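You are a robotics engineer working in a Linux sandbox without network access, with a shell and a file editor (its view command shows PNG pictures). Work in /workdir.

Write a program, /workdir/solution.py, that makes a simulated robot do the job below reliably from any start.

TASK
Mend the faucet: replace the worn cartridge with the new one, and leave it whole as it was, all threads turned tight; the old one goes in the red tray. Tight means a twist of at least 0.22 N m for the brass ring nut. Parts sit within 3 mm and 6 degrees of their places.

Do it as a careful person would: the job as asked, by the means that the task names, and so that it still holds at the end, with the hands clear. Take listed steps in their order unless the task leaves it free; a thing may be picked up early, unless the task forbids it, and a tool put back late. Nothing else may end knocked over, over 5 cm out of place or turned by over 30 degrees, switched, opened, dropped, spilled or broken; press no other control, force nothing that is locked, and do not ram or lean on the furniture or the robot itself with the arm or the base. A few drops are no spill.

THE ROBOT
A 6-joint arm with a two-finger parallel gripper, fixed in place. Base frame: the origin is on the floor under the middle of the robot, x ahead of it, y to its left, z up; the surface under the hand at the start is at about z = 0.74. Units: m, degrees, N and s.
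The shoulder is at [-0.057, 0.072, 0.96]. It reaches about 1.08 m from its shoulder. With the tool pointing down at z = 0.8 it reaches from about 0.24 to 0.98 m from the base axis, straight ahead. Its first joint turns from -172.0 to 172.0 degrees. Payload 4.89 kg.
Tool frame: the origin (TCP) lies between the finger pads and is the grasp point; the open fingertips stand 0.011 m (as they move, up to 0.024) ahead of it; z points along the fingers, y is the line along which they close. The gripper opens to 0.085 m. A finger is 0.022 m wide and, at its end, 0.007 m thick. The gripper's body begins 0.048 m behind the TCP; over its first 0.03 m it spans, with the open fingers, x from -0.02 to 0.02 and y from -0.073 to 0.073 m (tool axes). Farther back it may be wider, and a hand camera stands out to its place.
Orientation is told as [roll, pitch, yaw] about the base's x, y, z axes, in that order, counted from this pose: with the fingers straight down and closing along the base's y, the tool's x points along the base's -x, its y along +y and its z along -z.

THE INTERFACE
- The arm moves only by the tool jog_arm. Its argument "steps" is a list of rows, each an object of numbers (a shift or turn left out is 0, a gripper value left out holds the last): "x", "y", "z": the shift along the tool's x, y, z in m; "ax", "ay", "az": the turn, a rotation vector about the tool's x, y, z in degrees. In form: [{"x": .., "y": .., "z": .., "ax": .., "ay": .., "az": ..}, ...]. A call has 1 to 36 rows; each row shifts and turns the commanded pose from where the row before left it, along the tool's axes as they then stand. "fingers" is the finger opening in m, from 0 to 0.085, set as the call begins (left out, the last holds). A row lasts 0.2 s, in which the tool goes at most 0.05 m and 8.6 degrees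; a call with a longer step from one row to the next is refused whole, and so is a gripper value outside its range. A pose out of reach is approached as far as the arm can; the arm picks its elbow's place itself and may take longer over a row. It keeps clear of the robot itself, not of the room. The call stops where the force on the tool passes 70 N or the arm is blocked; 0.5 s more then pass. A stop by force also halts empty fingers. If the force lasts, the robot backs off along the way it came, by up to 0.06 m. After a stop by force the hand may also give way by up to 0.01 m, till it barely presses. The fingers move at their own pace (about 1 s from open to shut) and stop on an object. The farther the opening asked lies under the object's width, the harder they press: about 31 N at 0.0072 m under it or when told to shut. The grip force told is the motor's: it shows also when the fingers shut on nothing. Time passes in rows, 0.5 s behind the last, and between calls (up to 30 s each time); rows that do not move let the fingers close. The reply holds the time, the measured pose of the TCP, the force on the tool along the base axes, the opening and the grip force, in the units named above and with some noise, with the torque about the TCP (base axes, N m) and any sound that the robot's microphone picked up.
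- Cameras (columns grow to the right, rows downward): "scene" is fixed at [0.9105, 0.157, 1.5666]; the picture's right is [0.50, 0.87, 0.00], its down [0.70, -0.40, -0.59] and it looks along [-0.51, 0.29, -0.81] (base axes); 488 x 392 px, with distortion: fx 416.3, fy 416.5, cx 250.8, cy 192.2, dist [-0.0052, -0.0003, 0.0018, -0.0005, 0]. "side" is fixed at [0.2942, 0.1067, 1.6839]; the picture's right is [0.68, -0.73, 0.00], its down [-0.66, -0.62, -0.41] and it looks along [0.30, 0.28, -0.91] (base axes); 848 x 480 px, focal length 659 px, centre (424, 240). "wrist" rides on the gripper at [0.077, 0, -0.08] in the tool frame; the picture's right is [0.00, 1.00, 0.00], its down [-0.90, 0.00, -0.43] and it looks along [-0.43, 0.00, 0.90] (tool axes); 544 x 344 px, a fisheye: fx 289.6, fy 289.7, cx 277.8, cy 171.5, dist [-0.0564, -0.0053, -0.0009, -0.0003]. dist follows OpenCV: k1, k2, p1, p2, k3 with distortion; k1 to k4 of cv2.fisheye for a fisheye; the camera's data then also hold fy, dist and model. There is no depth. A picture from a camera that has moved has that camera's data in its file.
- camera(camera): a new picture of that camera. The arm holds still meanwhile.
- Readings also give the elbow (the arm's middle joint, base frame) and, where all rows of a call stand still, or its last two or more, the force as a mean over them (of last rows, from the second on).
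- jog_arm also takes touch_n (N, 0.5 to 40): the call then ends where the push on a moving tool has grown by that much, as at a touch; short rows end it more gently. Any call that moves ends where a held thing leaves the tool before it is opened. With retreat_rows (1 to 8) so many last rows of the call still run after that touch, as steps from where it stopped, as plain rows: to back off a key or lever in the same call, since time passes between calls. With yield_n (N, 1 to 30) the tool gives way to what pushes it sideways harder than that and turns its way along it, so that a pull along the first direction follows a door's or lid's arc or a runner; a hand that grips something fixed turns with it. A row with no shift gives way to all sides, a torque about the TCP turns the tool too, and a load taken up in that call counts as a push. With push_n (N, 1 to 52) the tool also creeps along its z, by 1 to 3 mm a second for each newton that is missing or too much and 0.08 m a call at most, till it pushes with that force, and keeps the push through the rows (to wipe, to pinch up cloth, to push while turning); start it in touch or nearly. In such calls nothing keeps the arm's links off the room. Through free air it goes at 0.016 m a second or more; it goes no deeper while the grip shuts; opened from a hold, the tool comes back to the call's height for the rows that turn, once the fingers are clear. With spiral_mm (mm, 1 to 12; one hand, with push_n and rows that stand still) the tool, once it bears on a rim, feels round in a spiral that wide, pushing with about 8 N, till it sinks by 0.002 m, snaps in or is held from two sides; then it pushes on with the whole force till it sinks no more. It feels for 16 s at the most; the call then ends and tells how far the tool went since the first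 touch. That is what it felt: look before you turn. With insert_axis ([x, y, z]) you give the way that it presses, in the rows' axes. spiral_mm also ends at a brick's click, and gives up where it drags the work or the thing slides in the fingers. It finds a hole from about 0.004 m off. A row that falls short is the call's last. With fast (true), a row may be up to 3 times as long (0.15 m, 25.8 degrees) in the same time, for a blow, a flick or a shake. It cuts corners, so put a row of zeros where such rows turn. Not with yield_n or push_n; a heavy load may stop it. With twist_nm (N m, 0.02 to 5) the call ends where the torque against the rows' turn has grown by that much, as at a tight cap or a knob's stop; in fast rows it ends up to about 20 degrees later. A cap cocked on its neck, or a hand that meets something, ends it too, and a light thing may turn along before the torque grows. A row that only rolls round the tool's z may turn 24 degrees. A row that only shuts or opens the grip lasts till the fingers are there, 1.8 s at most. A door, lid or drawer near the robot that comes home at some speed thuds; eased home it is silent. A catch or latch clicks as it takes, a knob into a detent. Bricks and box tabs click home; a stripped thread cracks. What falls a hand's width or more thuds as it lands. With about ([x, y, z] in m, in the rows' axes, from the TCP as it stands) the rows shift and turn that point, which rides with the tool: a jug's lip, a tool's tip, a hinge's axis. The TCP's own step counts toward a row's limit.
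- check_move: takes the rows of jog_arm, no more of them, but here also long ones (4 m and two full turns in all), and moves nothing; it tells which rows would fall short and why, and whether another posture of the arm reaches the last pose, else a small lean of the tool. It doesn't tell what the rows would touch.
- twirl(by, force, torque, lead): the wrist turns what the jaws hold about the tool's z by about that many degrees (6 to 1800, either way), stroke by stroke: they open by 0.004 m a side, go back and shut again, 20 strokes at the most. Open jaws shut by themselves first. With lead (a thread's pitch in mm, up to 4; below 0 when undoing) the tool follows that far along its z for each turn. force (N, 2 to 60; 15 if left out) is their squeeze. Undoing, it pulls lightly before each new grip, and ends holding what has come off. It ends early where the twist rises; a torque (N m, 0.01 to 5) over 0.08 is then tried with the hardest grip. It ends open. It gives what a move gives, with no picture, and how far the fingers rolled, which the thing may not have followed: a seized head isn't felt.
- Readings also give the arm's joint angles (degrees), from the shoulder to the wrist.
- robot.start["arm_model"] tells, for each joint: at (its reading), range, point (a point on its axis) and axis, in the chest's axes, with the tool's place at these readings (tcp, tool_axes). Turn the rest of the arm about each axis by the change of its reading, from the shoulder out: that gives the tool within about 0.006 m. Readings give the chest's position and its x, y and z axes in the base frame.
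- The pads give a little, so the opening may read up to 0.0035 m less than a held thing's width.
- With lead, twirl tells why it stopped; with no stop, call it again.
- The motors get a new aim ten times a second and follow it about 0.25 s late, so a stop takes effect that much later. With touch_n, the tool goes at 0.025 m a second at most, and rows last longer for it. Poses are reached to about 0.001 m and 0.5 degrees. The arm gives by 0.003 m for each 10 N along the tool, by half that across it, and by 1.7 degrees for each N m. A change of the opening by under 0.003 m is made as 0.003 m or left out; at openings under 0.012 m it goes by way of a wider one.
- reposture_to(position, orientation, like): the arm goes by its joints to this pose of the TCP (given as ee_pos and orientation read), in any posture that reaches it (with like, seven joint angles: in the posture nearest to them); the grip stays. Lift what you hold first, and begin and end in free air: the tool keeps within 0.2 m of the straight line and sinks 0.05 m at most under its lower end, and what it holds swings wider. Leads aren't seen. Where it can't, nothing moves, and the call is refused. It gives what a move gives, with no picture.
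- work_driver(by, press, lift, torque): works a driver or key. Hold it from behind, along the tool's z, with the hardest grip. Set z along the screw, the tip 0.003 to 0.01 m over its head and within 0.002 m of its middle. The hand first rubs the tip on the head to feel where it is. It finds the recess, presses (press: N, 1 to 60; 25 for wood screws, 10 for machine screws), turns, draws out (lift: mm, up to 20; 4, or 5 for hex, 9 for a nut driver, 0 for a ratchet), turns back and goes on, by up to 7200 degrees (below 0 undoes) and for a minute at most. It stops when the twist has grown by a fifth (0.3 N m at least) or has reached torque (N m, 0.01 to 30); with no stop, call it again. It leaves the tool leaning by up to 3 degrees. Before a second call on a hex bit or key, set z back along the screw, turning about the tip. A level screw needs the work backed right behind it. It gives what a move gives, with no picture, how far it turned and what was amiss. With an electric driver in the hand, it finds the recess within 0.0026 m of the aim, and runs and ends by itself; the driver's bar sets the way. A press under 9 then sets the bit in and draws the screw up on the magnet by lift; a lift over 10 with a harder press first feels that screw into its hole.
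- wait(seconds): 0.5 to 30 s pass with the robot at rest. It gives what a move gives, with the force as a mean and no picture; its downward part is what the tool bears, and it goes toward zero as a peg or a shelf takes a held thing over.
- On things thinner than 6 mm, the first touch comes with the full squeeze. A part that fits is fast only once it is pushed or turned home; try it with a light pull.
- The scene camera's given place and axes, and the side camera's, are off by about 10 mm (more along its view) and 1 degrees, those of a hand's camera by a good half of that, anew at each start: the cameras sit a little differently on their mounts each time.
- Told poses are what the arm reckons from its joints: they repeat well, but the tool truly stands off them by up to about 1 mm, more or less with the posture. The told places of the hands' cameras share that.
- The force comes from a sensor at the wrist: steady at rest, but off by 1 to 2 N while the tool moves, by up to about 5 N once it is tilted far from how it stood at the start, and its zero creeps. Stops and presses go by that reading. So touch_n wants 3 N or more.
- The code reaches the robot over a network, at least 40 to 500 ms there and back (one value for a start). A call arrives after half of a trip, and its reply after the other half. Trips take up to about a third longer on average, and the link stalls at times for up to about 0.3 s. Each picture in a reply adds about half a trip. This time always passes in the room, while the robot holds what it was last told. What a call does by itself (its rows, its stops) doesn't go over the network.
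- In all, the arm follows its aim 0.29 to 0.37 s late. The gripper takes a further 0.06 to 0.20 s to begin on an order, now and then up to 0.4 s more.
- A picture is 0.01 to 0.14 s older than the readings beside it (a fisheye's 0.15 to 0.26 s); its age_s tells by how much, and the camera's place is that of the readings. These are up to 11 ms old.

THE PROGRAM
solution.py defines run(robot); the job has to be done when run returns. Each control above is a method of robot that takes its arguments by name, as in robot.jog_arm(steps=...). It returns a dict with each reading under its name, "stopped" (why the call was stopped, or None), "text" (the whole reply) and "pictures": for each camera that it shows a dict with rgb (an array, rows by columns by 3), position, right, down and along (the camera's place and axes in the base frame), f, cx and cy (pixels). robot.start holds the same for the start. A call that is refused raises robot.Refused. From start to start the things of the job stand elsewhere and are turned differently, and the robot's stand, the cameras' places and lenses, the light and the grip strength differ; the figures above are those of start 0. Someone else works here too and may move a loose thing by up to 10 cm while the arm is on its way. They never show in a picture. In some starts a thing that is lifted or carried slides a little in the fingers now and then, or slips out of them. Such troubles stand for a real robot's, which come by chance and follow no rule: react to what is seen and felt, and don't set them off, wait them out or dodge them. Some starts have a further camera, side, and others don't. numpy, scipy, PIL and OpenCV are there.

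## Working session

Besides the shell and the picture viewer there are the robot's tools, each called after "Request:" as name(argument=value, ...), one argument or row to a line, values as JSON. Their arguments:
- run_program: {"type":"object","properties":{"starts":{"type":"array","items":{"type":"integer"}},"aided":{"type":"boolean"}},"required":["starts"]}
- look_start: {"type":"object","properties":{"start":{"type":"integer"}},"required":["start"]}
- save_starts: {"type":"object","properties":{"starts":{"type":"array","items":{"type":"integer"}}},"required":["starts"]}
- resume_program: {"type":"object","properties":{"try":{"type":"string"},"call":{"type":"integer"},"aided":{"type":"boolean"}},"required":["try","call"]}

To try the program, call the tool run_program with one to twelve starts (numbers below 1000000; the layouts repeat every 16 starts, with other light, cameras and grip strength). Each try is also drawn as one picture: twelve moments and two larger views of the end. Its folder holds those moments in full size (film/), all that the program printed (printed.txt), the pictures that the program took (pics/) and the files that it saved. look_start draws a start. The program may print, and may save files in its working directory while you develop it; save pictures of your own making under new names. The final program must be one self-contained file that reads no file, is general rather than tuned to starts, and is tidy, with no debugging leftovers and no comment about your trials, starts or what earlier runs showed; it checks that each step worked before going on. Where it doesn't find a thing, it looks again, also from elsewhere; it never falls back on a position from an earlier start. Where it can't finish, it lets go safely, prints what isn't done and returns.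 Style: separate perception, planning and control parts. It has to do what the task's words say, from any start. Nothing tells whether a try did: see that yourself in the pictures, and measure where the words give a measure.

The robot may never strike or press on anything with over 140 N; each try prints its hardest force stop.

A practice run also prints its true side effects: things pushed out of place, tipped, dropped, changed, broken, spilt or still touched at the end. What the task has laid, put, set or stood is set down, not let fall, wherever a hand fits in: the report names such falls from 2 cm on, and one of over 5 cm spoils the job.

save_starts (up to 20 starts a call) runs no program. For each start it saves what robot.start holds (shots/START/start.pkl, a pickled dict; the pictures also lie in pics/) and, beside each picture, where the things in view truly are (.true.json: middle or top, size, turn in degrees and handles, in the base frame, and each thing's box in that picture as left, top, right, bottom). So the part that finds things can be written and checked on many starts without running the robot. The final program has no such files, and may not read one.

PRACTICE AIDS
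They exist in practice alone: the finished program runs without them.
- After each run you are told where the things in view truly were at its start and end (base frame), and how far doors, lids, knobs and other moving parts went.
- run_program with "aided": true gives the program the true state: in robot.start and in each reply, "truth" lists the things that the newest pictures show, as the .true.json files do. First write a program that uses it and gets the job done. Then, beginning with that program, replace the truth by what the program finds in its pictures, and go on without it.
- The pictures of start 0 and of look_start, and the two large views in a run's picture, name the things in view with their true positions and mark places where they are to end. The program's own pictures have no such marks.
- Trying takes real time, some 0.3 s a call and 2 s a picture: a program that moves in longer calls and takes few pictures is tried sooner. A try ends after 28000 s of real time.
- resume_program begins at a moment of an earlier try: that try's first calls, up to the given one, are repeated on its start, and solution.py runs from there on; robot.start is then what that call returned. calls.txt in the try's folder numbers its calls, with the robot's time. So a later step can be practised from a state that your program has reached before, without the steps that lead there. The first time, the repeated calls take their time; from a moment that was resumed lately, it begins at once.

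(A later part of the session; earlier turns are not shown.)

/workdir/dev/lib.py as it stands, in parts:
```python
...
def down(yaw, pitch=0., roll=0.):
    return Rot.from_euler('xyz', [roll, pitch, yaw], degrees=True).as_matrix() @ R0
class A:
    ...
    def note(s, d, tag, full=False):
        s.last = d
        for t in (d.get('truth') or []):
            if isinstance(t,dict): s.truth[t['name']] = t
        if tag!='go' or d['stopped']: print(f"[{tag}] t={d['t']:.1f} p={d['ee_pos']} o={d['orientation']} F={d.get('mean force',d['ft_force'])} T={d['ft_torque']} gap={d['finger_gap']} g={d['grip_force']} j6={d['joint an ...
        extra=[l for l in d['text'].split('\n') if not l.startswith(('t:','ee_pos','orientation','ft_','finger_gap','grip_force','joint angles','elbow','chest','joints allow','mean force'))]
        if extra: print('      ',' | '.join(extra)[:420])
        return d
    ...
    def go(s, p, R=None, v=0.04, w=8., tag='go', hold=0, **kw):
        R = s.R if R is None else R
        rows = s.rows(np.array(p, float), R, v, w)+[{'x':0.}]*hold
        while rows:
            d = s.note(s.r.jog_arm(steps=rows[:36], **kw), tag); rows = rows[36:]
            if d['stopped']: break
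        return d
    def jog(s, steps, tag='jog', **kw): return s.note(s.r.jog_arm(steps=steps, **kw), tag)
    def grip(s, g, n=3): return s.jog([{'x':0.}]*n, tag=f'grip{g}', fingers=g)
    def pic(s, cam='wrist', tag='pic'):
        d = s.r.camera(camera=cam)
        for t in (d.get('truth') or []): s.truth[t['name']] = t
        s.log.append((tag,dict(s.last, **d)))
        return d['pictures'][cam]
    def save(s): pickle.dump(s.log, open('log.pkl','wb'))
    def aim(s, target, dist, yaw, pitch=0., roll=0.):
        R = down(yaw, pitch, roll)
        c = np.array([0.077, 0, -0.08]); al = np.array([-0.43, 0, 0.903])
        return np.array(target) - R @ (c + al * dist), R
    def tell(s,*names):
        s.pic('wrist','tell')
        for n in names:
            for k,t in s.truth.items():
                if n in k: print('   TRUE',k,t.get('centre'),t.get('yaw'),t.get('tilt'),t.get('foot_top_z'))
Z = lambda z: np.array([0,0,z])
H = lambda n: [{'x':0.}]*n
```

View /workdir/tmp/m.png

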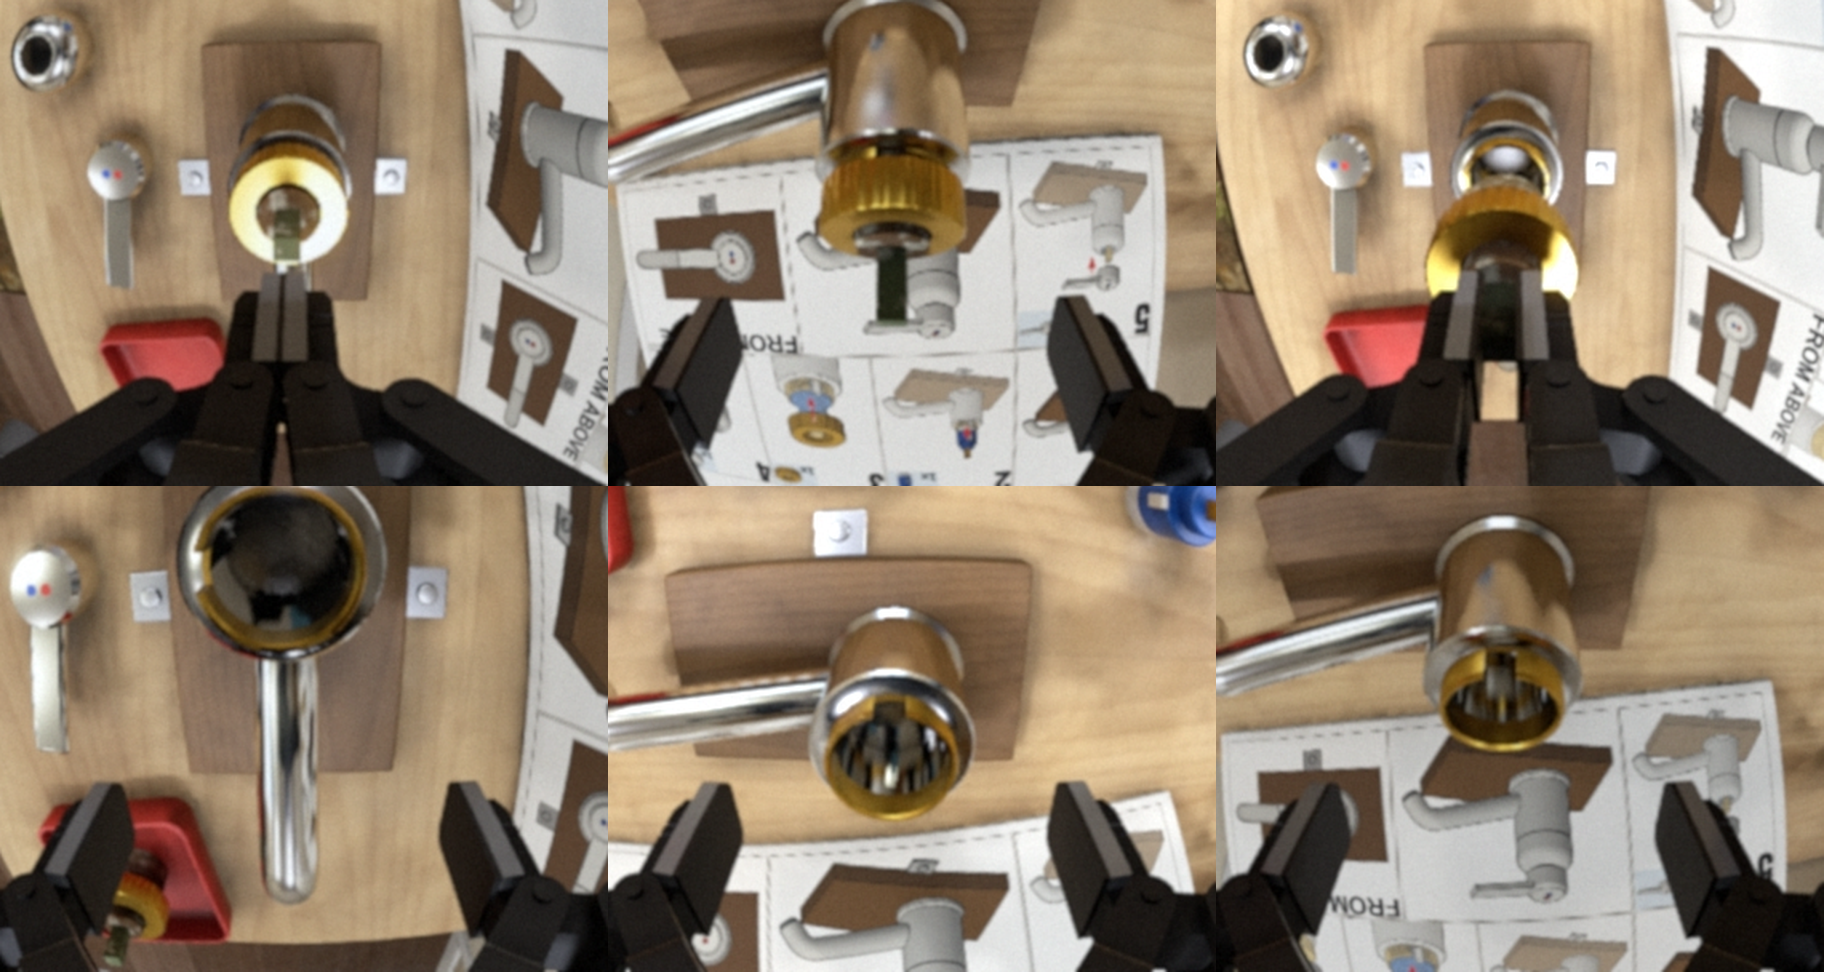

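```bash
cd /workdir; cat > dev/e6.py <<'EOF'
def run(robot):
    a = A(robot)
    F = np.array([0.487,0.48,0.])
    for i in range(7):
        d=a.jog([{'z':-0.005}]*2+H(2), tag='lift'); a.tell('nut')
        if d['stopped']: break
    a.save()
EOF
cat dev/lib.py dev/e6.py > solution.py
```

```text
(no output)
```

Request:
resume_program(
  try="006_start0",
  call=77,
  aided=true,
)

```text
start 0: the program ran to its end; ended at 236 s after 2 calls; force stops 0; side effects: mixer worn is still touched; mixer nut is still touched; picture: runs/008_start0/film.png
truly, at the start (base frame, m): new cartridge middle [0.36, 0.393, 0.779], turned 92.0 degrees; chrome dome cover middle [0.487, 0.48, 0.841], turned 0.0 degrees; chrome lever middle [0.517, 0.48, 0.879], turned 0.0 degrees; red tray top [0.681, 0.383, 0.744], turned 8.0 degrees; green tube plug middle [0.142, 0.497, 0.748], turned 0.0 degrees; green tube middle [0.102, 0.385, 0.744]; green tube plug middle [0.062, 0.497, 0.748], turned 0.0 degrees; red tube plug middle [0.009, 0.497, 0.748], turned 0.0 degrees; red tube middle [-0.031, 0.385, 0.744]; red tube plug middle [-0.071, 0.497, 0.748], turned 0.0 degrees
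truly, at the end (base frame, m): new cartridge middle [0.36, 0.393, 0.779], turned 92.0 degrees; chrome dome cover middle [0.42, 0.33, 0.755], turned 0.0 degrees; brass ring nut middle [0.487, 0.48, 0.84], turned -157.0 degrees; chrome lever middle [0.529, 0.369, 0.758], turned -5.0 degrees; worn cartridge middle [0.487, 0.479, 0.838], turned 0.0 degrees; red tray top [0.681, 0.383, 0.744], turned 8.0 degrees; faucet leaflet middle [0.505, 0.692, 0.873], turned 8.0 degrees; red tray middle [0.681, 0.383, 0.754], turned 8.0 degrees; green tube plug middle [0.142, 0.497, 0.748], turned 0.0 degrees; green tube middle [0.102, 0.385, 0.744]; green tube plug middle [0.062, 0.497, 0.748], turned 0.0 degrees
[start] t=233.3 p=[0.4871, 0.4798, 0.8609] o=[-0.1, -0.2, 179.6] F=[-0.2, 0.4, -1.4] T=[-0.07, -0.05, 0.01] gap=0.0473 g=30.5 j6=-143.3
       taken
[lift] t=235.5 p=[0.4872, 0.48, 0.8732] o=[0.0, -0.1, 179.6] F=[-0.07, 0.45, 1.49] T=[-0.13, -0.04, -0.01] gap=0.0241 g=30.6 j6=-143.3
       stopped in row 4: the held thing left the tool; the commanded pose is now the measured one
   TRUE brass ring nut [0.487, 0.48, 0.84] -157.0 0 [0.832, 0.848]
```

```bash
cd /workdir; cat > dev/e6.py <<'EOF'
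def run(robot):
    a = A(robot)
    F = np.array([0.487,0.48,0.])
    for i in range(3):
        a.note(robot.wait(seconds=2),'wait'); a.tell('nut')
    a.go(F+Z(0.8565),a.R,v=0.002,touch_n=4,tag='down'); a.tell('nut')
    a.grip(0.06); a.tell('nut')
    a.go(F+Z(0.8545),down(90)); a.go(F+Z(0.8545),down(0))
    a.grip(0.0)
    for i in range(7):
        d=a.jog([{'z':-0.005}]*2+H(2), tag='lift'); a.tell('nut')
        if d['stopped']: break
    a.save()
EOF
cat dev/lib.py dev/e6.py > solution.py
```

```text
(no output)
```

Request:
resume_program(
  try="006_start0",
  call=77,
  aided=true,
)

```text
start 0: the program ran to its end; ended at 272 s after 27 calls; force stops 0; side effects: mixer nut is still touched; picture: runs/009_start0/film.png
truly, at the start (base frame, m): new cartridge middle [0.36, 0.393, 0.779], turned 92.0 degrees; chrome dome cover middle [0.487, 0.48, 0.841], turned 0.0 degrees; chrome lever middle [0.517, 0.48, 0.879], turned 0.0 degrees; red tray top [0.681, 0.383, 0.744], turned 8.0 degrees; green tube plug middle [0.142, 0.497, 0.748], turned 0.0 degrees; green tube middle [0.102, 0.385, 0.744]; green tube plug middle [0.062, 0.497, 0.748], turned 0.0 degrees; red tube plug middle [0.009, 0.497, 0.748], turned 0.0 degrees; red tube middle [-0.031, 0.385, 0.744]; red tube plug middle [-0.071, 0.497, 0.748], turned 0.0 degrees
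truly, at the end (base frame, m): new cartridge middle [0.36, 0.393, 0.779], turned 92.0 degrees; chrome dome cover middle [0.42, 0.33, 0.755], turned 0.0 degrees; brass ring nut middle [0.487, 0.48, 0.91], turned -158.0 degrees; chrome lever middle [0.529, 0.369, 0.758], turned -5.0 degrees; worn cartridge middle [0.487, 0.479, 0.838], turned 0.0 degrees; red tray top [0.681, 0.383, 0.744], turned 8.0 degrees; faucet leaflet middle [0.505, 0.692, 0.873], turned 8.0 degrees; red tray middle [0.681, 0.383, 0.754], turned 8.0 degrees; green tube plug middle [0.142, 0.497, 0.748], turned 0.0 degrees; green tube middle [0.102, 0.385, 0.744]
, -0.2, 179.6] F=[-0.21, 0.42, -1.29] T=[-0.06, -0.03, 0.01] gap=0.0473 g=30.7 j6=-143.3
   TRUE brass ring nut [0.487, 0.48, 0.845] -158.0 1 [0.837, 0.853]
[wait] t=239.5 p=[0.4871, 0.4798, 0.8609] o=[-0.1, -0.2, 179.6] F=[-0.22, 0.42, -1.3] T=[-0.08, -0.07, 0.0] gap=0.0473 g=29.8 j6=-143.3
   TRUE brass ring nut [0.487, 0.48, 0.845] -158.0 1 [0.837, 0.853]
[wait] t=242.8 p=[0.4871, 0.4798, 0.8609] o=[-0.1, -0.2, 179.6] F=[-0.18, 0.42, -1.27] T=[-0.1, -0.06, -0.01] gap=0.0473 g=30.5 j6=-143.3
   TRUE brass ring nut [0.487, 0.48, 0.845] -158.0 1 [0.837, 0.853]
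[down] t=244.9 p=[0.487, 0.4799, 0.8562] o=[-0.1, -0.2, 179.6] F=[0.0, 0.5, -1.4] T=[-0.09, -0.03, 0.02] gap=0.0473 g=30.4 j6=-143.3
   TRUE brass ring nut [0.487, 0.48, 0.841] -158.0 1 [0.832, 0.849]
[grip0.06] t=247.3 p=[0.4871, 0.4799, 0.8564] o=[-0.1, -0.2, 179.6] F=[0.16, 0.57, -0.59] T=[-0.08, 0.04, 0.02] gap=0.0605 g=0.0 j6=-143.3
   TRUE brass ring nut [0.487, 0.48, 0.84] -158.0 0 [0.832, 0.848]
[grip0.0] t=256.6 p=[0.4866, 0.48, 0.8546] o=[0.1, -0.2, 0.4] F=[0.16, 0.09, -0.44] T=[-0.04, 0.02, 0.01] gap=0.0473 g=30.0 j6=36.0
[lift] t=258.4 p=[0.4866, 0.4802, 0.8642] o=[0.0, -0.2, 0.3] F=[0.4, 0.82, -1.58] T=[-0.13, 0.06, -0.02] gap=0.0473 g=30.6 j6=36.0
   TRUE brass ring nut [0.487, 0.48, 0.85] -158.0 0 [0.842, 0.858]
[lift] t=260.6 p=[0.4866, 0.4803, 0.8747] o=[0.0, -0.2, 0.3] F=[0.67, 0.27, -1.92] T=[-0.07, 0.13, -0.01] gap=0.0473 g=30.7 j6=36.0
   TRUE brass ring nut [0.487, 0.48, 0.86] -158.0 0 [0.852, 0.868]
[lift] t=262.8 p=[0.4866, 0.4803, 0.8844] o=[0.0, -0.2, 0.4] F=[-0.52, 0.27, -1.91] T=[-0.06, -0.07, -0.03] gap=0.0473 g=29.9 j6=36.0
   TRUE brass ring nut [0.487, 0.48, 0.87] -158.0 0 [0.862, 0.878]
[lift] t=265.0 p=[0.4866, 0.48, 0.8944] o=[0.0, -0.2, 0.3] F=[0.07, 0.43, -0.85] T=[-0.12, -0.01, -0.02] gap=0.0473 g=30.0 j6=36.0
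   TRUE brass ring nut [0.487, 0.48, 0.88] -158.0 0 [0.872, 0.888]
[lift] t=267.2 p=[0.4862, 0.4802, 0.9042] o=[0.0, -0.2, 0.3] F=[0.1, 0.35, -1.57] T=[-0.07, -0.05, -0.02] gap=0.0473 g=30.3 j6=36.0
   TRUE brass ring nut [0.487, 0.48, 0.89] -158.0 0 [0.882, 0.898]
[lift] t=269.4 p=[0.4864, 0.4801, 0.9144] o=[0.0, -0.1, 0.3] F=[-0.37, 0.29, -1.46] T=[-0.06, -0.03, -0.01] gap=0.0473 g=30.5 j6=36.0
   TRUE brass ring nut [0.487, 0.48, 0.9] -158.0 0 [0.892, 0.908]
[lift] t=271.7 p=[0.4866, 0.4802, 0.9246] o=[0.0, -0.2, 0.3] F=[-0.4, 0.5, -2.07] T=[-0.07, -0.07, -0.02] gap=0.0473 g=30.2 j6=36.0
   TRUE brass ring nut [0.487, 0.48, 0.91] -158.0 0 [0.902, 0.918]
```

```bash
cd /workdir; cat > dev/e7.py <<'EOF'
def run(robot):
    a = A(robot)
    F = np.array([0.487,0.48,0.])
    D = np.array([0.33,0.50,0.])
    a.go(D+Z(0.93), down(0))
    a.go(D+Z(0.775), down(0))
    a.go(D+Z(0.755), down(0), v=0.002, touch_n=4)
    a.grip(0.07)
    a.go(D+Z(0.93), down(0))
    a.go(F+Z(0.90), down(0), fingers=0.085); a.tell('nut')
    p,R=a.aim([0.487,0.48,0.84],0.14,90,-40); a.go(F+Z(0.95), down(90)); a.go(p,R); a.pic()
    a.go(F+Z(0.95), down(90))
    a.go(F+Z(0.878), down(0), hold=3, fingers=0.04)
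    a.grip(0.0, 4)
    a.go(F+Z(0.95), down(0), v=0.01, hold=3, tag='lift'); a.tell('worn')
    T=np.array([0.681,0.383,0])
    a.go(T+Z(0.95), down(0))
    a.go(T+Z(0.84), down(0))
    a.go(T+Z(0.80), down(0), v=0.002, touch_n=4)
    a.grip(0.05)
    a.go(T+Z(0.95), down(0))
    C=np.array([0.359,0.393,0])
    a.go(C+Z(0.95), down(92),fingers=0.085)
    p,R=a.aim(C+Z(0.78),0.13,170,-45); a.go(C+Z(0.95),down(170)); 
    a.go(C+Z(0.95), down(92))
    p,R=a.aim(C+Z(0.78),0.14,92,-40); a.go(p,R); a.pic(); a.go(C+Z(0.9), down(92))
    a.go(C+Z(0.819), down(92), fingers=0.04, hold=2)
    a.grip(0.0, 4)
    a.go(C+Z(0.95), down(92), v=0.02); a.tell('new')
    a.go(F+Z(0.95), down(0)); a.tell('new')
    a.go(F+Z(0.922), down(0)); a.tell('new')
    for i in range(4):
        d=a.go(a.p-Z(0.012), down(0), v=0.002, touch_n=5, tag='ins'); a.tell('new')
        if d['stopped']: break
    a.save()
EOF
cat dev/lib.py dev/e7.py > solution.py; tail -1 runs/009_start0/calls.txt
```

```text
104 272.0 s camera
```

Request:
resume_program(
  try="009_start0",
  call=104,
  aided=true,
)

```text
start 0: the program ran to its end; ended at 344 s after 36 calls; force stops 0; side effects: mixer cartridge is still touched; picture: runs/010_start0/film.png
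truly, at the start (base frame, m): new cartridge middle [0.36, 0.393, 0.779], turned 92.0 degrees; chrome dome cover middle [0.487, 0.48, 0.841], turned 0.0 degrees; chrome lever middle [0.517, 0.48, 0.879], turned 0.0 degrees; red tray top [0.681, 0.383, 0.744], turned 8.0 degrees; green tube plug middle [0.142, 0.497, 0.748], turned 0.0 degrees; green tube middle [0.102, 0.385, 0.744]; green tube plug middle [0.062, 0.497, 0.748], turned 0.0 degrees; red tube plug middle [0.009, 0.497, 0.748], turned 0.0 degrees; red tube middle [-0.031, 0.385, 0.744]; red tube plug middle [-0.071, 0.497, 0.748], turned 0.0 degrees
truly, at the end (base frame, m): new cartridge middle [0.471, 0.482, 0.887], turned 0.0 degrees; chrome dome cover middle [0.42, 0.33, 0.755], turned 0.0 degrees; brass ring nut middle [0.33, 0.5, 0.748], turned -159.0 degrees; chrome lever middle [0.529, 0.369, 0.758], turned -5.0 degrees; worn cartridge middle [0.488, 0.479, 0.839], turned -1.0 degrees; red tray top [0.681, 0.383, 0.744], turned 8.0 degrees; faucet leaflet middle [0.505, 0.692, 0.873], turned 8.0 degrees; red tray middle [0.681, 0.383, 0.754], turned 8.0 degrees; green tube plug middle [0.142, 0.497, 0.748], turned 0.0 degrees; green tube middle [0.102, 0.385, 0.744]
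[start] t=272.0 p=[0.4867, 0.4802, 0.9245] o=[0.0, -0.2, 0.3] F=[-0.3, 0.5, -2.2] T=[-0.07, -0.07, -0.01] gap=0.0473 g=30.0 j6=36.0
       taken
[go] t=278.4 p=[0.3302, 0.5004, 0.7621] o=[0.0, 0.0, -0.1] F=[0.2, 0.2, 0.1] T=[0.0, 0.0, 0.01] gap=0.0473 g=30.4 j6=48.1
       stopped in row 9: the force on the tool changed by as much as was asked; the commanded pose now lies on the row's line, as far along as the tool got
[grip0.07] t=280.4 p=[0.3302, 0.5004, 0.7621] o=[0.0, 0.0, -0.1] F=[0.27, 0.18, -0.05] T=[-0.04, 0.04, 0.0] gap=0.0703 g=0.0 j6=48.2
   TRUE brass ring nut [0.33, 0.5, 0.748] -159.0 0 [0.74, 0.756]
[grip0.0] t=299.6 p=[0.4872, 0.4807, 0.8784] o=[0.1, 0.2, 0.3] F=[0.45, -0.03, 0.07] T=[-0.01, 0.06, 0.0] gap=0.0092 g=30.7 j6=35.9
[lift] t=301.9 p=[0.4869, 0.4793, 0.9446] o=[0.1, 0.1, -0.2] F=[-0.1, 0.0, -0.4] T=[-0.01, -0.03, -0.01] gap=0.0 g=24.7 j6=36.4
       stopped in row 8: the held thing left the tool; the commanded pose is now the measured one
   TRUE worn cartridge [0.487, 0.479, 0.838] -1.0 0 [0.799, 0.877]
[grip0.05] t=313.5 p=[0.6815, 0.3827, 0.7993] o=[0.0, 0.0, 0.4] F=[-0.4, -0.3, -0.5] T=[0.02, -0.1, 0.01] gap=0.0504 g=0.1 j6=20.7
[grip0.0] t=333.3 p=[0.3592, 0.3933, 0.8191] o=[0.0, -0.2, 92.2] F=[-0.09, 0.78, 0.06] T=[-0.13, 0.0, 0.02] gap=0.0095 g=31.2 j6=-55.3
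   TRUE new cartridge [0.36, 0.393, 0.91] 92.0 0 [0.87, 0.949]
   TRUE new cartridge [0.478, 0.478, 0.91] 0.0 20 [0.867, 0.953]
   TRUE new cartridge [0.472, 0.481, 0.888] 0.0 27 [0.846, 0.931]
[ins] t=343.1 p=[0.4819, 0.4823, 0.9282] o=[0.4, 1.6, -0.2] F=[-6.2, 0.4, 0.8] T=[-0.09, 0.3, 0.02] gap=0.0092 g=30.5 j6=36.5
       stopped in row 4: the force on the tool changed by as much as was asked; the commanded pose now lies on the row's line, as far along as the tool got
   TRUE new cartridge [0.471, 0.482, 0.887] 0.0 30 [0.845, 0.93]
```

```bash
cd /workdir; cat > dev/geo.py <<'EOF'
import numpy as np, cv2, pickle, json, glob
def project(p, X):
    X=np.asarray(X,float)
    R=np.array([p['right'],p['down'],p['along']],float); c=(X-np.array(p['position']))@R.T
    x,y,z=c[...,0],c[...,1],c[...,2]
    if p.get('model')=='fisheye':
        r=np.hypot(x,y); th=np.arctan2(r,z); k=p['dist']; t2=th*th
        s=th*(1+t2*(k[0]+t2*(k[1]+t2*(k[2]+t2*k[3]))))/np.maximum(r,1e-9)
        u,v=x*s,y*s
    else:
        u,v=x/z,y/z
        if 'dist' in p:
            k1,k2,p1,p2,k3=p['dist']; r2=u*u+v*v; f=1+r2*(k1+r2*(k2+r2*k3))
            u,v=u*f+2*p1*u*v+p2*(r2+2*u*u), v*f+p1*(r2+2*v*v)+2*p2*u*v
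    return np.stack([p['f']*u+p['cx'],p.get('fy',p['f'])*v+p['cy']],-1)
def truth(s):
    T={}
    for f in glob.glob(f'/workdir/shots/{s}/pics/*.true.json'):
        for t in json.load(open(f))['things']: T[t['name']]=t
    return T
EOF
python3 - <<'EOF'
import sys; sys.path.insert(0,'/workdir/dev')
from geo import *
ims=[]
for s in range(16):
    d=pickle.load(open(f'/workdir/shots/{s}/start.pkl','rb')); T=truth(s); F=T['chrome dome cover']['centre']
    xs=np.arange(-0.45,0.35,0.002); ys=np.arange(0.25,-0.3,-0.002)
    X=np.stack(np.broadcast_arrays(xs[None]+F[0],ys[:,None]+F[1],0.74),-1)
    uv=project(d['pictures']['scene'],X).astype(np.float32)
    im=cv2.remap(d['pictures']['scene']['rgb'],uv[...,0],uv[...,1],cv2.INTER_LINEAR)
    for gx in np.arange(-0.4,0.35,0.1):
        for gy in np.arange(-0.2,0.25,0.1): cv2.circle(im,(int((gx+0.45)/0.002),int((0.25-gy)/0.002)),1,(0,255,255),-1)
    cv2.putText(im,str(s),(3,15),0,0.5,(255,255,255))
    ims.append(im)
    print(s,{c:(p['f'],p.get('dist'),p['cx']) for c,p in d['pictures'].items() if c=='wrist'}, np.round(np.array(d['pictures']['wrist']['position'])-d['ee_pos'],4), d['joint angles'])
M=np.vstack([np.hstack(ims[i*4:i*4+4]) for i in range(4)])
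cv2.imwrite('/workdir/tmp/m.png',M[...,::-1])
EOF
```

```text
0 {'wrist': (289.6, array([-0.0564, -0.0053, -0.0009, -0.0003]), 277.8)} [-0.0767  0.0004  0.0794] [58.3, -7.9, 0.0, 110.0, 102.1, 90.0, 58.4]
1 {'wrist': (289.6, array([-0.0564, -0.0053, -0.0009, -0.0003]), 277.8)} [-0.0766 -0.0001  0.0795] [8.1, -0.3, 0.0, 97.4, 97.1, 90.0, 8.2]
2 {'wrist': (289.6, array([-0.0564, -0.0053, -0.0009, -0.0003]), 277.8)} [-0.0775  0.      0.0793] [-20.1, -0.1, 0.0, 102.0, 101.9, 90.0, -20.2]
3 {'wrist': (289.6, array([-0.0564, -0.0053, -0.0009, -0.0003]), 277.8)} [-0.077  -0.0005  0.0794] [63.7, -10.5, 0.0, 108.3, 97.8, 90.0, 63.7]
4 {'wrist': (289.6, array([-0.0564, -0.0053, -0.0009, -0.0003]), 277.8)} [-0.0766  0.0002  0.0794] [42.4, -7.1, 0.0, 104.9, 97.8, 90.0, 42.4]
5 {'wrist': (289.6, array([-0.0564, -0.0053, -0.0009, -0.0003]), 277.8)} [-0.0771  0.0007  0.0795] [59.2, 9.4, 0.0, 93.8, 103.2, 90.0, 59.2]
6 {'wrist': (289.6, array([-0.0564, -0.0053, -0.0009, -0.0003]), 277.8)} [-0.077   0.0003  0.0797] [5.6, 0.0, 0.0, 99.8, 99.7, 90.0, 5.6]
7 {'wrist': (289.6, array([-0.0564, -0.0053, -0.0009, -0.0003]), 277.8)} [-0.0762  0.      0.0796] [78.1, 1.5, 0.0, 102.7, 104.1, 90.0, 78.2]
8 {'wrist': (289.6, array([-0.0564, -0.0053, -0.0009, -0.0003]), 277.8)} [-0.0768  0.      0.0796] [72.1, 17.9, 0.0, 79.7, 97.6, 90.0, 72.1]
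9 {'wrist': (289.6, array([-0.0564, -0.0053, -0.0009, -0.0003]), 277.8)} [-0.0771 -0.0005  0.0793] [-9.7, -0.9, 0.0, 99.1, 98.3, 89.9, -9.7]
10 {'wrist': (289.6, array([-0.0564, -0.0053, -0.0009, -0.0003]), 277.8)} [-0.0766  0.0002  0.0793] [16.4, -17.1, 0.0, 116.4, 99.4, 90.0, 16.5]
11 {'wrist': (289.6, array([-0.0564, -0.0053, -0.0009, -0.0003]), 277.8)} [-0.0773 -0.0003  0.0791] [-6.7, -0.1, 0.0, 102.4, 102.4, 90.1, -6.7]
12 {'wrist': (289.6, array([-0.0564, -0.0053, -0.0009, -0.0003]), 277.8)} [-0.0769  0.0005  0.0795] [68.3, 1.2, 0.0, 93.5, 94.8, 90.0, 68.3]
13 {'wrist': (289.6, array([-0.0564, -0.0053, -0.0009, -0.0003]), 277.8)} [-0.077   0.0007  0.0795] [70.4, 6.7, 0.0, 89.4, 96.1, 90.0, 70.5]
14 {'wrist': (289.6, array([-0.0564, -0.0053, -0.0009, -0.0003]), 277.8)} [-0.0765 -0.0006  0.0791] [39.3, -15.7, 0.0, 104.5, 88.9, 90.0, 39.2]
15 {'wrist': (289.6, array([-0.0564, -0.0053, -0.0009, -0.0003]), 277.8)} [-0.0766 -0.0004  0.0797] [56.2, 9.4, 0.0, 91.2, 100.6, 90.0, 56.2]
```

View /workdir/tmp/m.png

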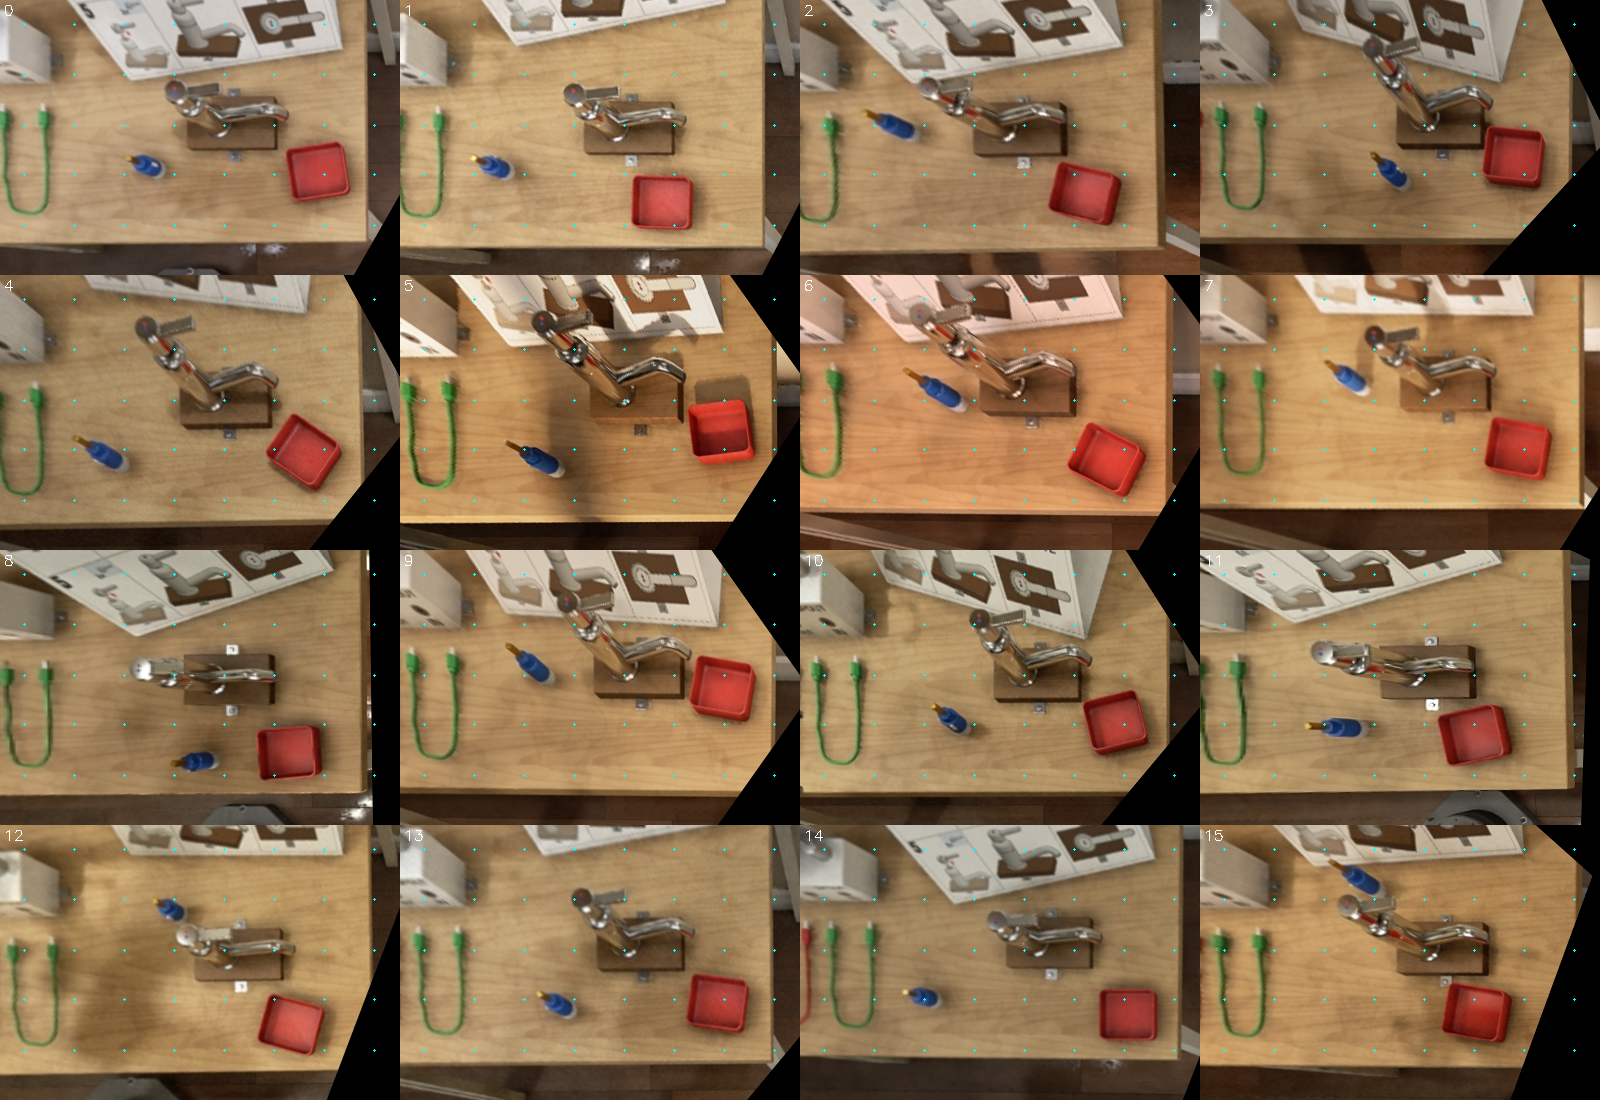

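```bash
cd /workdir; cat > dev/aided.py <<'EOF'
NAMES=dict(lever='chrome lever',dome='chrome dome cover',nut='brass ring nut',worn='worn cartridge',new='new cartridge',tray='red tray')
HT=dict(lever=0.036,dome=0.031,nut=0.016,worn=0.078,new=0.078)
GZ=dict(lever=0.026,dome=0.026,nut=0.024,worn=0.079,new=0.079)
WD=dict(lever=0.04,dome=0.053,nut=0.046,worn=0.009,new=0.009)
class J(A):
    def note(s,d,tag,full=False):
        s.last=d
        ex=[l for l in d['text'].split('\n') if not l.startswith(('t:','ee_pos','orientation','ft_','finger_gap','grip_force','joint angles','elbow','chest','joints allow','mean force'))]
        if tag!='go' or ex: print(f"[{tag}] t={d['t']:.0f} z={d['ee_pos'][2]} F={d.get('mean force',d['ft_force'])} Tz={d['ft_torque'][2]} gap={d['finger_gap']}",' | '.join(ex).split(';')[0][:200])
        return d
    def pic(s,cam='wrist',tag='pic'):
        s.truth={k:v for k,v in s.truth.items()}
        d=s.r.camera(camera=cam)
        for t in (d.get('truth') or []):
            o=s.truth.get(t['name'],{})
            if t['name']=='red tray' and 'top' in t: t=dict(t,centre=t['top'])
            if o and 'tube' not in t['name'] and t['name']!=NAMES.get(s.held) and np.hypot(*(np.array(o['centre'])-t['centre'])[:2])>0.004: print('   MOVED',t['name'],o['centre'],o['yaw'],'->',t['centre'],t['yaw'],t.get('tilt'),'t',s.last['t'])
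            s.truth[t['name']]=t
        s.log.append((tag,dict(s.last,**d)))
    held=None
    def pose(s,n):
        t=s.truth[NAMES[n]]; c=np.array(t['centre'],float); y=np.radians(t['yaw'])
        if n=='lever': c[:2]-=0.03*np.array([np.cos(y),np.sin(y)])
        if n in('worn','new'): c[:2]-=0.001*np.array([np.sin(y),-np.cos(y)])
        if n!='tray': c[2]=t['foot_top_z'][0]
        return c,t['yaw'],t.get('tilt',0)
    def yaw(s): return s.last['orientation'][2]
    def inhand(s,n,tag):
        s.pic('wrist','hand_'+n); c,y,ti=s.pose(n)
        o=s.R.T@(c-s.p)
        print(f'   HAND {tag} {n}',np.round(o*1000,1),'yaw',round((y-s.yaw()+180)%360-180,1),'tilt',ti)
        return c,y
    def holding(s,n): return abs(s.last['finger_gap']-WD[n])<0.004 and s.last['grip_force']>10
    def hop(s,xy,z,yaw,**kw):
        if s.p[2]<0.945: s.go([*s.p[:2],0.96],s.R)
        if abs(yaw-s.yaw())>170: s.go([*s.p[:2],0.96],down((yaw+s.yaw())/2))
        s.go([*xy[:2],0.96],down(yaw),**kw)
        if z!=0.96: return s.go([*xy[:2],z],down(yaw),hold=1)
    def pick(s,n,yawf):
        for k in range(4):
            s.held=None
            s.pic('scene','scene')
            c,y,ti=s.pose(n)
            s.hop(c,max(c[2]+GZ[n]+0.04,0.80),yawf(y),fingers=0.085); s.pic('wrist','over_'+n)
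            c,y,ti=s.pose(n)
            if ti>15: print('LYING',n,s.truth[NAMES[n]]); raise RuntimeError
            s.go(c+Z(GZ[n]),down(yawf(y)),fingers=WD[n]+0.02,v=0.02,hold=2)
            s.grip(0.0,2); s.held=n; s.inhand(n,'gripped')
            s.go([*s.p[:2],s.p[2]+0.012],s.R,v=0.004)
            s.go([*s.p[:2],0.96],s.R,v=0.02,hold=1)
            if s.holding(n): s.inhand(n,'lifted'); return
            s.pic('scene','scene'); s.pic('wrist','slip');print('   SLIP in lift',n,s.truth[NAMES[n]]); s.jog(H(1),fingers=0.085,tag='go')
        raise RuntimeError
    def bring(s,n,yawf,xy,z,yaw):
        for k in range(4):
            if k or s.held!=n: s.pick(n,yawf)
            yw=yaw() if callable(yaw) else yaw
            s.hop(xy,z,yw)
            if s.holding(n): return s.inhand(n,'brought')
            s.pic('scene','scene'); s.pic('wrist','slip');print('   SLIP in carry',n,s.truth[NAMES[n]])
        raise RuntimeError
    def put(s,n,yawf,xy,z0,yaw):
        s.bring(n,yawf,xy,z0+GZ[n]+0.012,yaw)
        s.go(s.p-Z(0.025),s.R,v=0.002,touch_n=4,tag='set'); s.jog(H(2),fingers=WD[n]+0.02,tag='go'); s.go(s.p+Z(0.05),s.R); s.pic('wrist','left_'+n); s.held=None
def spots(a,F):
    obs=[(a.pose('new')[0][:2],0.085),(a.pose('tray')[0][:2],0.13)]; out=[]
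    for n in range(3):
        best=None
        for x in np.arange(-0.25,0.1,0.01):
            for y in np.arange(-0.17,0.03,0.01):
                p=F[:2]+[x,y]; pts=[p,p+[0.05,0]] if n==0 else [p]
                if any(np.linalg.norm(q-o)<r for o,r in obs for q in pts): continue
                if any(np.hypot(max(F[0]-0.045-q[0],0),max(abs(q[1]-F[1])-0.05,0))<0.075 for q in pts): continue
                c=np.hypot(x,y)
                if best is None or c<best[0]: best=(c,p,pts)
        out.append(best[1]); obs+=[(q,0.09) for q in best[2]]
    return out
def survey(a,F):
    for off,yaw,pitch,d in (((0,-0.05),0,0,0.36),((-0.05,-0.05),45,0,0.33),((-0.02,-0.03),90,-10,0.33),((0,-0.05),135,0,0.33),((0,-0.05),180,0,0.33),((-0.05,-0.08),180,20,0.30),((-0.05,-0.08),90,20,0.30),((-0.08,-0.08),0,20,0.30)):
        p,R=a.aim([F[0]+off[0],F[1]+off[1],0.76],d,yaw,pitch); a.go(p,R,hold=1); a.pic('wrist','survey')
    for yaw in (0,90,180):
        a.go([F[0],F[1],0.94],down(yaw),hold=1); a.pic('wrist','faucet')
    a.go([F[0],F[1],0.96],down(90))
def run(robot):
    a=J(robot); a.pic('scene','scene')
    try: job(a,robot)
    except RuntimeError: print('GAVE UP')
    a.save()
def job(a,robot):
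    F=a.pose('dome')[0]; a.go([F[0]-0.08,F[1]-0.08,1.05],down(0)); survey(a,F)
    S=spots(a,F); print(S)
    a.put('lever',lambda y:y,S[0],0.74,0)
    a.put('dome',lambda y:0,S[1],0.74,0)
    a.hop(F,0.90,0); a.pic('wrist','nut_on')
    a.go([F[0],F[1],0.851],down(0),fingers=0.06,hold=2)
    a.note(robot.twirl(by=-1500,lead=-1.5,force=25),'twirl'); a.held='nut'
    a.go([F[0],F[1],0.96],a.R,v=0.02,hold=1)
    if not a.holding('nut'): a.pic('wrist','slip'); print('   SLIP after twirl',a.truth[NAMES['nut']]); a.held=None
    a.put('nut',lambda y:0,S[2],0.74,0)
    a.pic('scene','scene')
    a.put('worn',lambda y:(y+45)%90-45,a.pose('tray')[0],0.744,0)
    C=a.pose('new')[0]
    for yaw in (0,60,120,180):
        a.hop(C,0.87,yaw,fingers=0.085) if yaw==0 else a.go([C[0],C[1],0.87],down(yaw),hold=1)
        a.pic('wrist','newview')
    a.go([C[0],C[1],0.96],down(90))
    def yw():
        return (a.yaw()-a.pose('new')[1]+135)%360-135
    c,y=a.bring('new',lambda y:y%90,F,0.93,yw)
    a.go(a.p+[F[0]-c[0],F[1]-c[1],-0.058],a.R,v=0.002,touch_n=5,tag='insert'); a.inhand('new','inserted')
    a.jog(H(3),push_n=10,tag='push'); a.inhand('new','pushed')
    a.jog(H(2),fingers=0.03,tag='go'); a.go(a.p+Z(0.05),a.R); a.pic('wrist','left_new')
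    c,y=a.bring('nut',lambda y:0,F,0.91,0)
    a.go(a.p+[F[0]-c[0],F[1]-c[1],-0.03],a.R,v=0.005,touch_n=5)
    a.go(a.p-Z(0.035),a.R,v=0.002,touch_n=5,tag='nut on'); a.inhand('nut','on')
    a.note(robot.twirl(by=1500,lead=1.5,force=25,torque=0.35),'twirl'); a.inhand('nut','tight')
    a.grip(0.0,2)
    for i in range(5):
        d=a.jog([{'az':1.0}]+H(3),tag='go'); print('   twist',d['orientation'][2],d['ft_torque'][2])
        if abs(d['ft_torque'][2])>0.4: break
    a.jog(H(2),fingers=0.07,tag='go'); a.go(a.p+Z(0.06),a.R); a.pic('wrist','left_nut'); a.held=None
    a.go([F[0],F[1],0.96],down(90))
    c,y=a.bring('dome',lambda y:0,F,0.912,0)
    a.go(a.p+[F[0]-c[0],F[1]-c[1],-0.03],a.R,v=0.005,touch_n=5)
    a.go(a.p-Z(0.04),a.R,v=0.002,touch_n=5,tag='dome on'); a.inhand('dome','on')
    a.jog(H(2),fingers=0.075,tag='go'); a.go(a.p+Z(0.06),a.R); a.pic('wrist','left_dome'); a.held=None
    c,y=a.bring('lever',lambda y:y,F,0.912,0)
    a.go(a.p+[F[0]-c[0],F[1]-c[1],-0.035],down(a.yaw()-y),v=0.002,touch_n=5,tag='lever on'); a.inhand('lever','on')
    for f in (8,14,20):
        a.jog(H(4),push_n=f,tag='push'); a.inhand('lever','pushed')
    a.jog(H(2),fingers=0.075,tag='go'); a.go(a.p+Z(0.06),a.R); a.pic('wrist','left_lever')
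    a.go([F[0]-0.1,F[1]-0.1,1.05],down(0))
EOF
cat dev/lib.py dev/aided.py > solution.py
```

```text
(no output)
```

Request:
run_program(
  starts=[1],
  aided=true,
)

```text
start 1: the program ran to its end; ended at 213 s after 116 calls; force stops 0; side effects: none; picture: runs/011_start1/film.png
truly, at the start (base frame, m): new cartridge middle [0.418, 0.548, 0.779], turned 148.0 degrees; chrome dome cover middle [0.637, 0.63, 0.841], turned 0.0 degrees; chrome lever middle [0.667, 0.63, 0.879], turned 0.0 degrees; red tray top [0.73, 0.482, 0.744], turned -2.0 degrees
truly, at the end (base frame, m): new cartridge middle [0.418, 0.548, 0.779], turned 148.0 degrees; chrome dome cover middle [0.507, 0.631, 0.755], turned 0.0 degrees; brass ring nut middle [0.637, 0.63, 0.84], turned -170.0 degrees; chrome lever middle [0.578, 0.501, 0.758], turned 0.0 degrees; worn cartridge middle [0.637, 0.629, 0.838], turned 0.0 degrees; red tray top [0.73, 0.482, 0.744], turned -2.0 degrees; red tray middle [0.73, 0.482, 0.754], turned -2.0 degrees; faucet leaflet middle [0.623, 0.932, 0.873], turned 12.0 degrees; green tube plug middle [0.292, 0.647, 0.748], turned 0.0 degrees; green tube middle [0.252, 0.534, 0.744]
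 yaw -24.2 tilt 0
   SLIP in lift nut {'name': 'brass ring nut', 'centre': [0.637, 0.63, 0.84], 'size': [0.046, 0.046, 0.016], 'yaw': -170.0, 'tilt': 0, 'foot_top_z': [0.832, 0.848]}
[go] t=178 z=0.9603 F=[0.2, 0.1, 0.2] Tz=0.0 gap=0.0853 out of reach, approached as far as the arm can: row 1 (row 1: joint 6 at its end (1 is at the shoulder)
[go] t=179 z=0.9599 F=[-0.1, -0.1, 0.1] Tz=0.01 gap=0.0853 out of reach, approached as far as the arm can: row 1 (row 1: joint 6 at its end (1 is at the shoulder)
[go] t=181 z=0.96 F=[0.2, 0.1, -0.1] Tz=0.0 gap=0.0665 out of reach, approached as far as the arm can: row 1 (row 1: joint 6 at its end (1 is at the shoulder)
[grip0.0] t=183 z=0.9595 F=[0.11, 0.13, -0.17] Tz=0.0 gap=0.0 
   HAND gripped nut [  0.9   2.6 127.5] yaw -24.2 tilt 0
   SLIP in lift nut {'name': 'brass ring nut', 'centre': [0.637, 0.63, 0.84], 'size': [0.046, 0.046, 0.016], 'yaw': -170.0, 'tilt': 0, 'foot_top_z': [0.832, 0.848]}
[go] t=190 z=0.9606 F=[-0.3, -0.1, -0.3] Tz=0.0 gap=0.0853 out of reach, approached as far as the arm can: row 1 (row 1: joint 6 at its end (1 is at the shoulder)
[go] t=191 z=0.9606 F=[-0.2, -0.2, 0.0] Tz=0.0 gap=0.0853 out of reach, approached as far as the arm can: row 1 (row 1: joint 6 at its end (1 is at the shoulder)
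[go] t=193 z=0.9597 F=[0.3, -0.6, 0.2] Tz=0.01 gap=0.0665 out of reach, approached as far as the arm can: row 1 (row 1: joint 6 at its end (1 is at the shoulder)
[grip0.0] t=195 z=0.9597 F=[0.3, -0.64, 0.2] Tz=0.01 gap=0.0 
   HAND gripped nut [  0.8   4.  127.8] yaw -24.7 tilt 0
   SLIP in lift nut {'name': 'brass ring nut', 'centre': [0.637, 0.63, 0.84], 'size': [0.046, 0.046, 0.016], 'yaw': -170.0, 'tilt': 0, 'foot_top_z': [0.832, 0.848]}
[go] t=202 z=0.9604 F=[-0.3, 0.4, 0.7] Tz=0.02 gap=0.0848 out of reach, approached as far as the arm can: row 1 (row 1: joint 6 at its end (1 is at the shoulder)
[go] t=203 z=0.9602 F=[-0.1, 0.2, 0.3] Tz=0.01 gap=0.0848 out of reach, approached as far as the arm can: row 1 (row 1: joint 6 at its end (1 is at the shoulder)
[go] t=205 z=0.9593 F=[0.3, -0.5, -0.7] Tz=0.0 gap=0.066 out of reach, approached as far as the arm can: row 1 (row 1: joint 6 at its end (1 is at the shoulder)
[grip0.0] t=207 z=0.9594 F=[0.26, -0.18, -0.58] Tz=0.0 gap=0.0 
   HAND gripped nut [  0.5   6.4 127.6] yaw -24.8 tilt 0
   SLIP in lift nut {'name': 'brass ring nut', 'centre': [0.637, 0.63, 0.84], 'size': [0.046, 0.046, 0.016], 'yaw': -170.0, 'tilt': 0, 'foot_top_z': [0.832, 0.848]}
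GAVE UP
```

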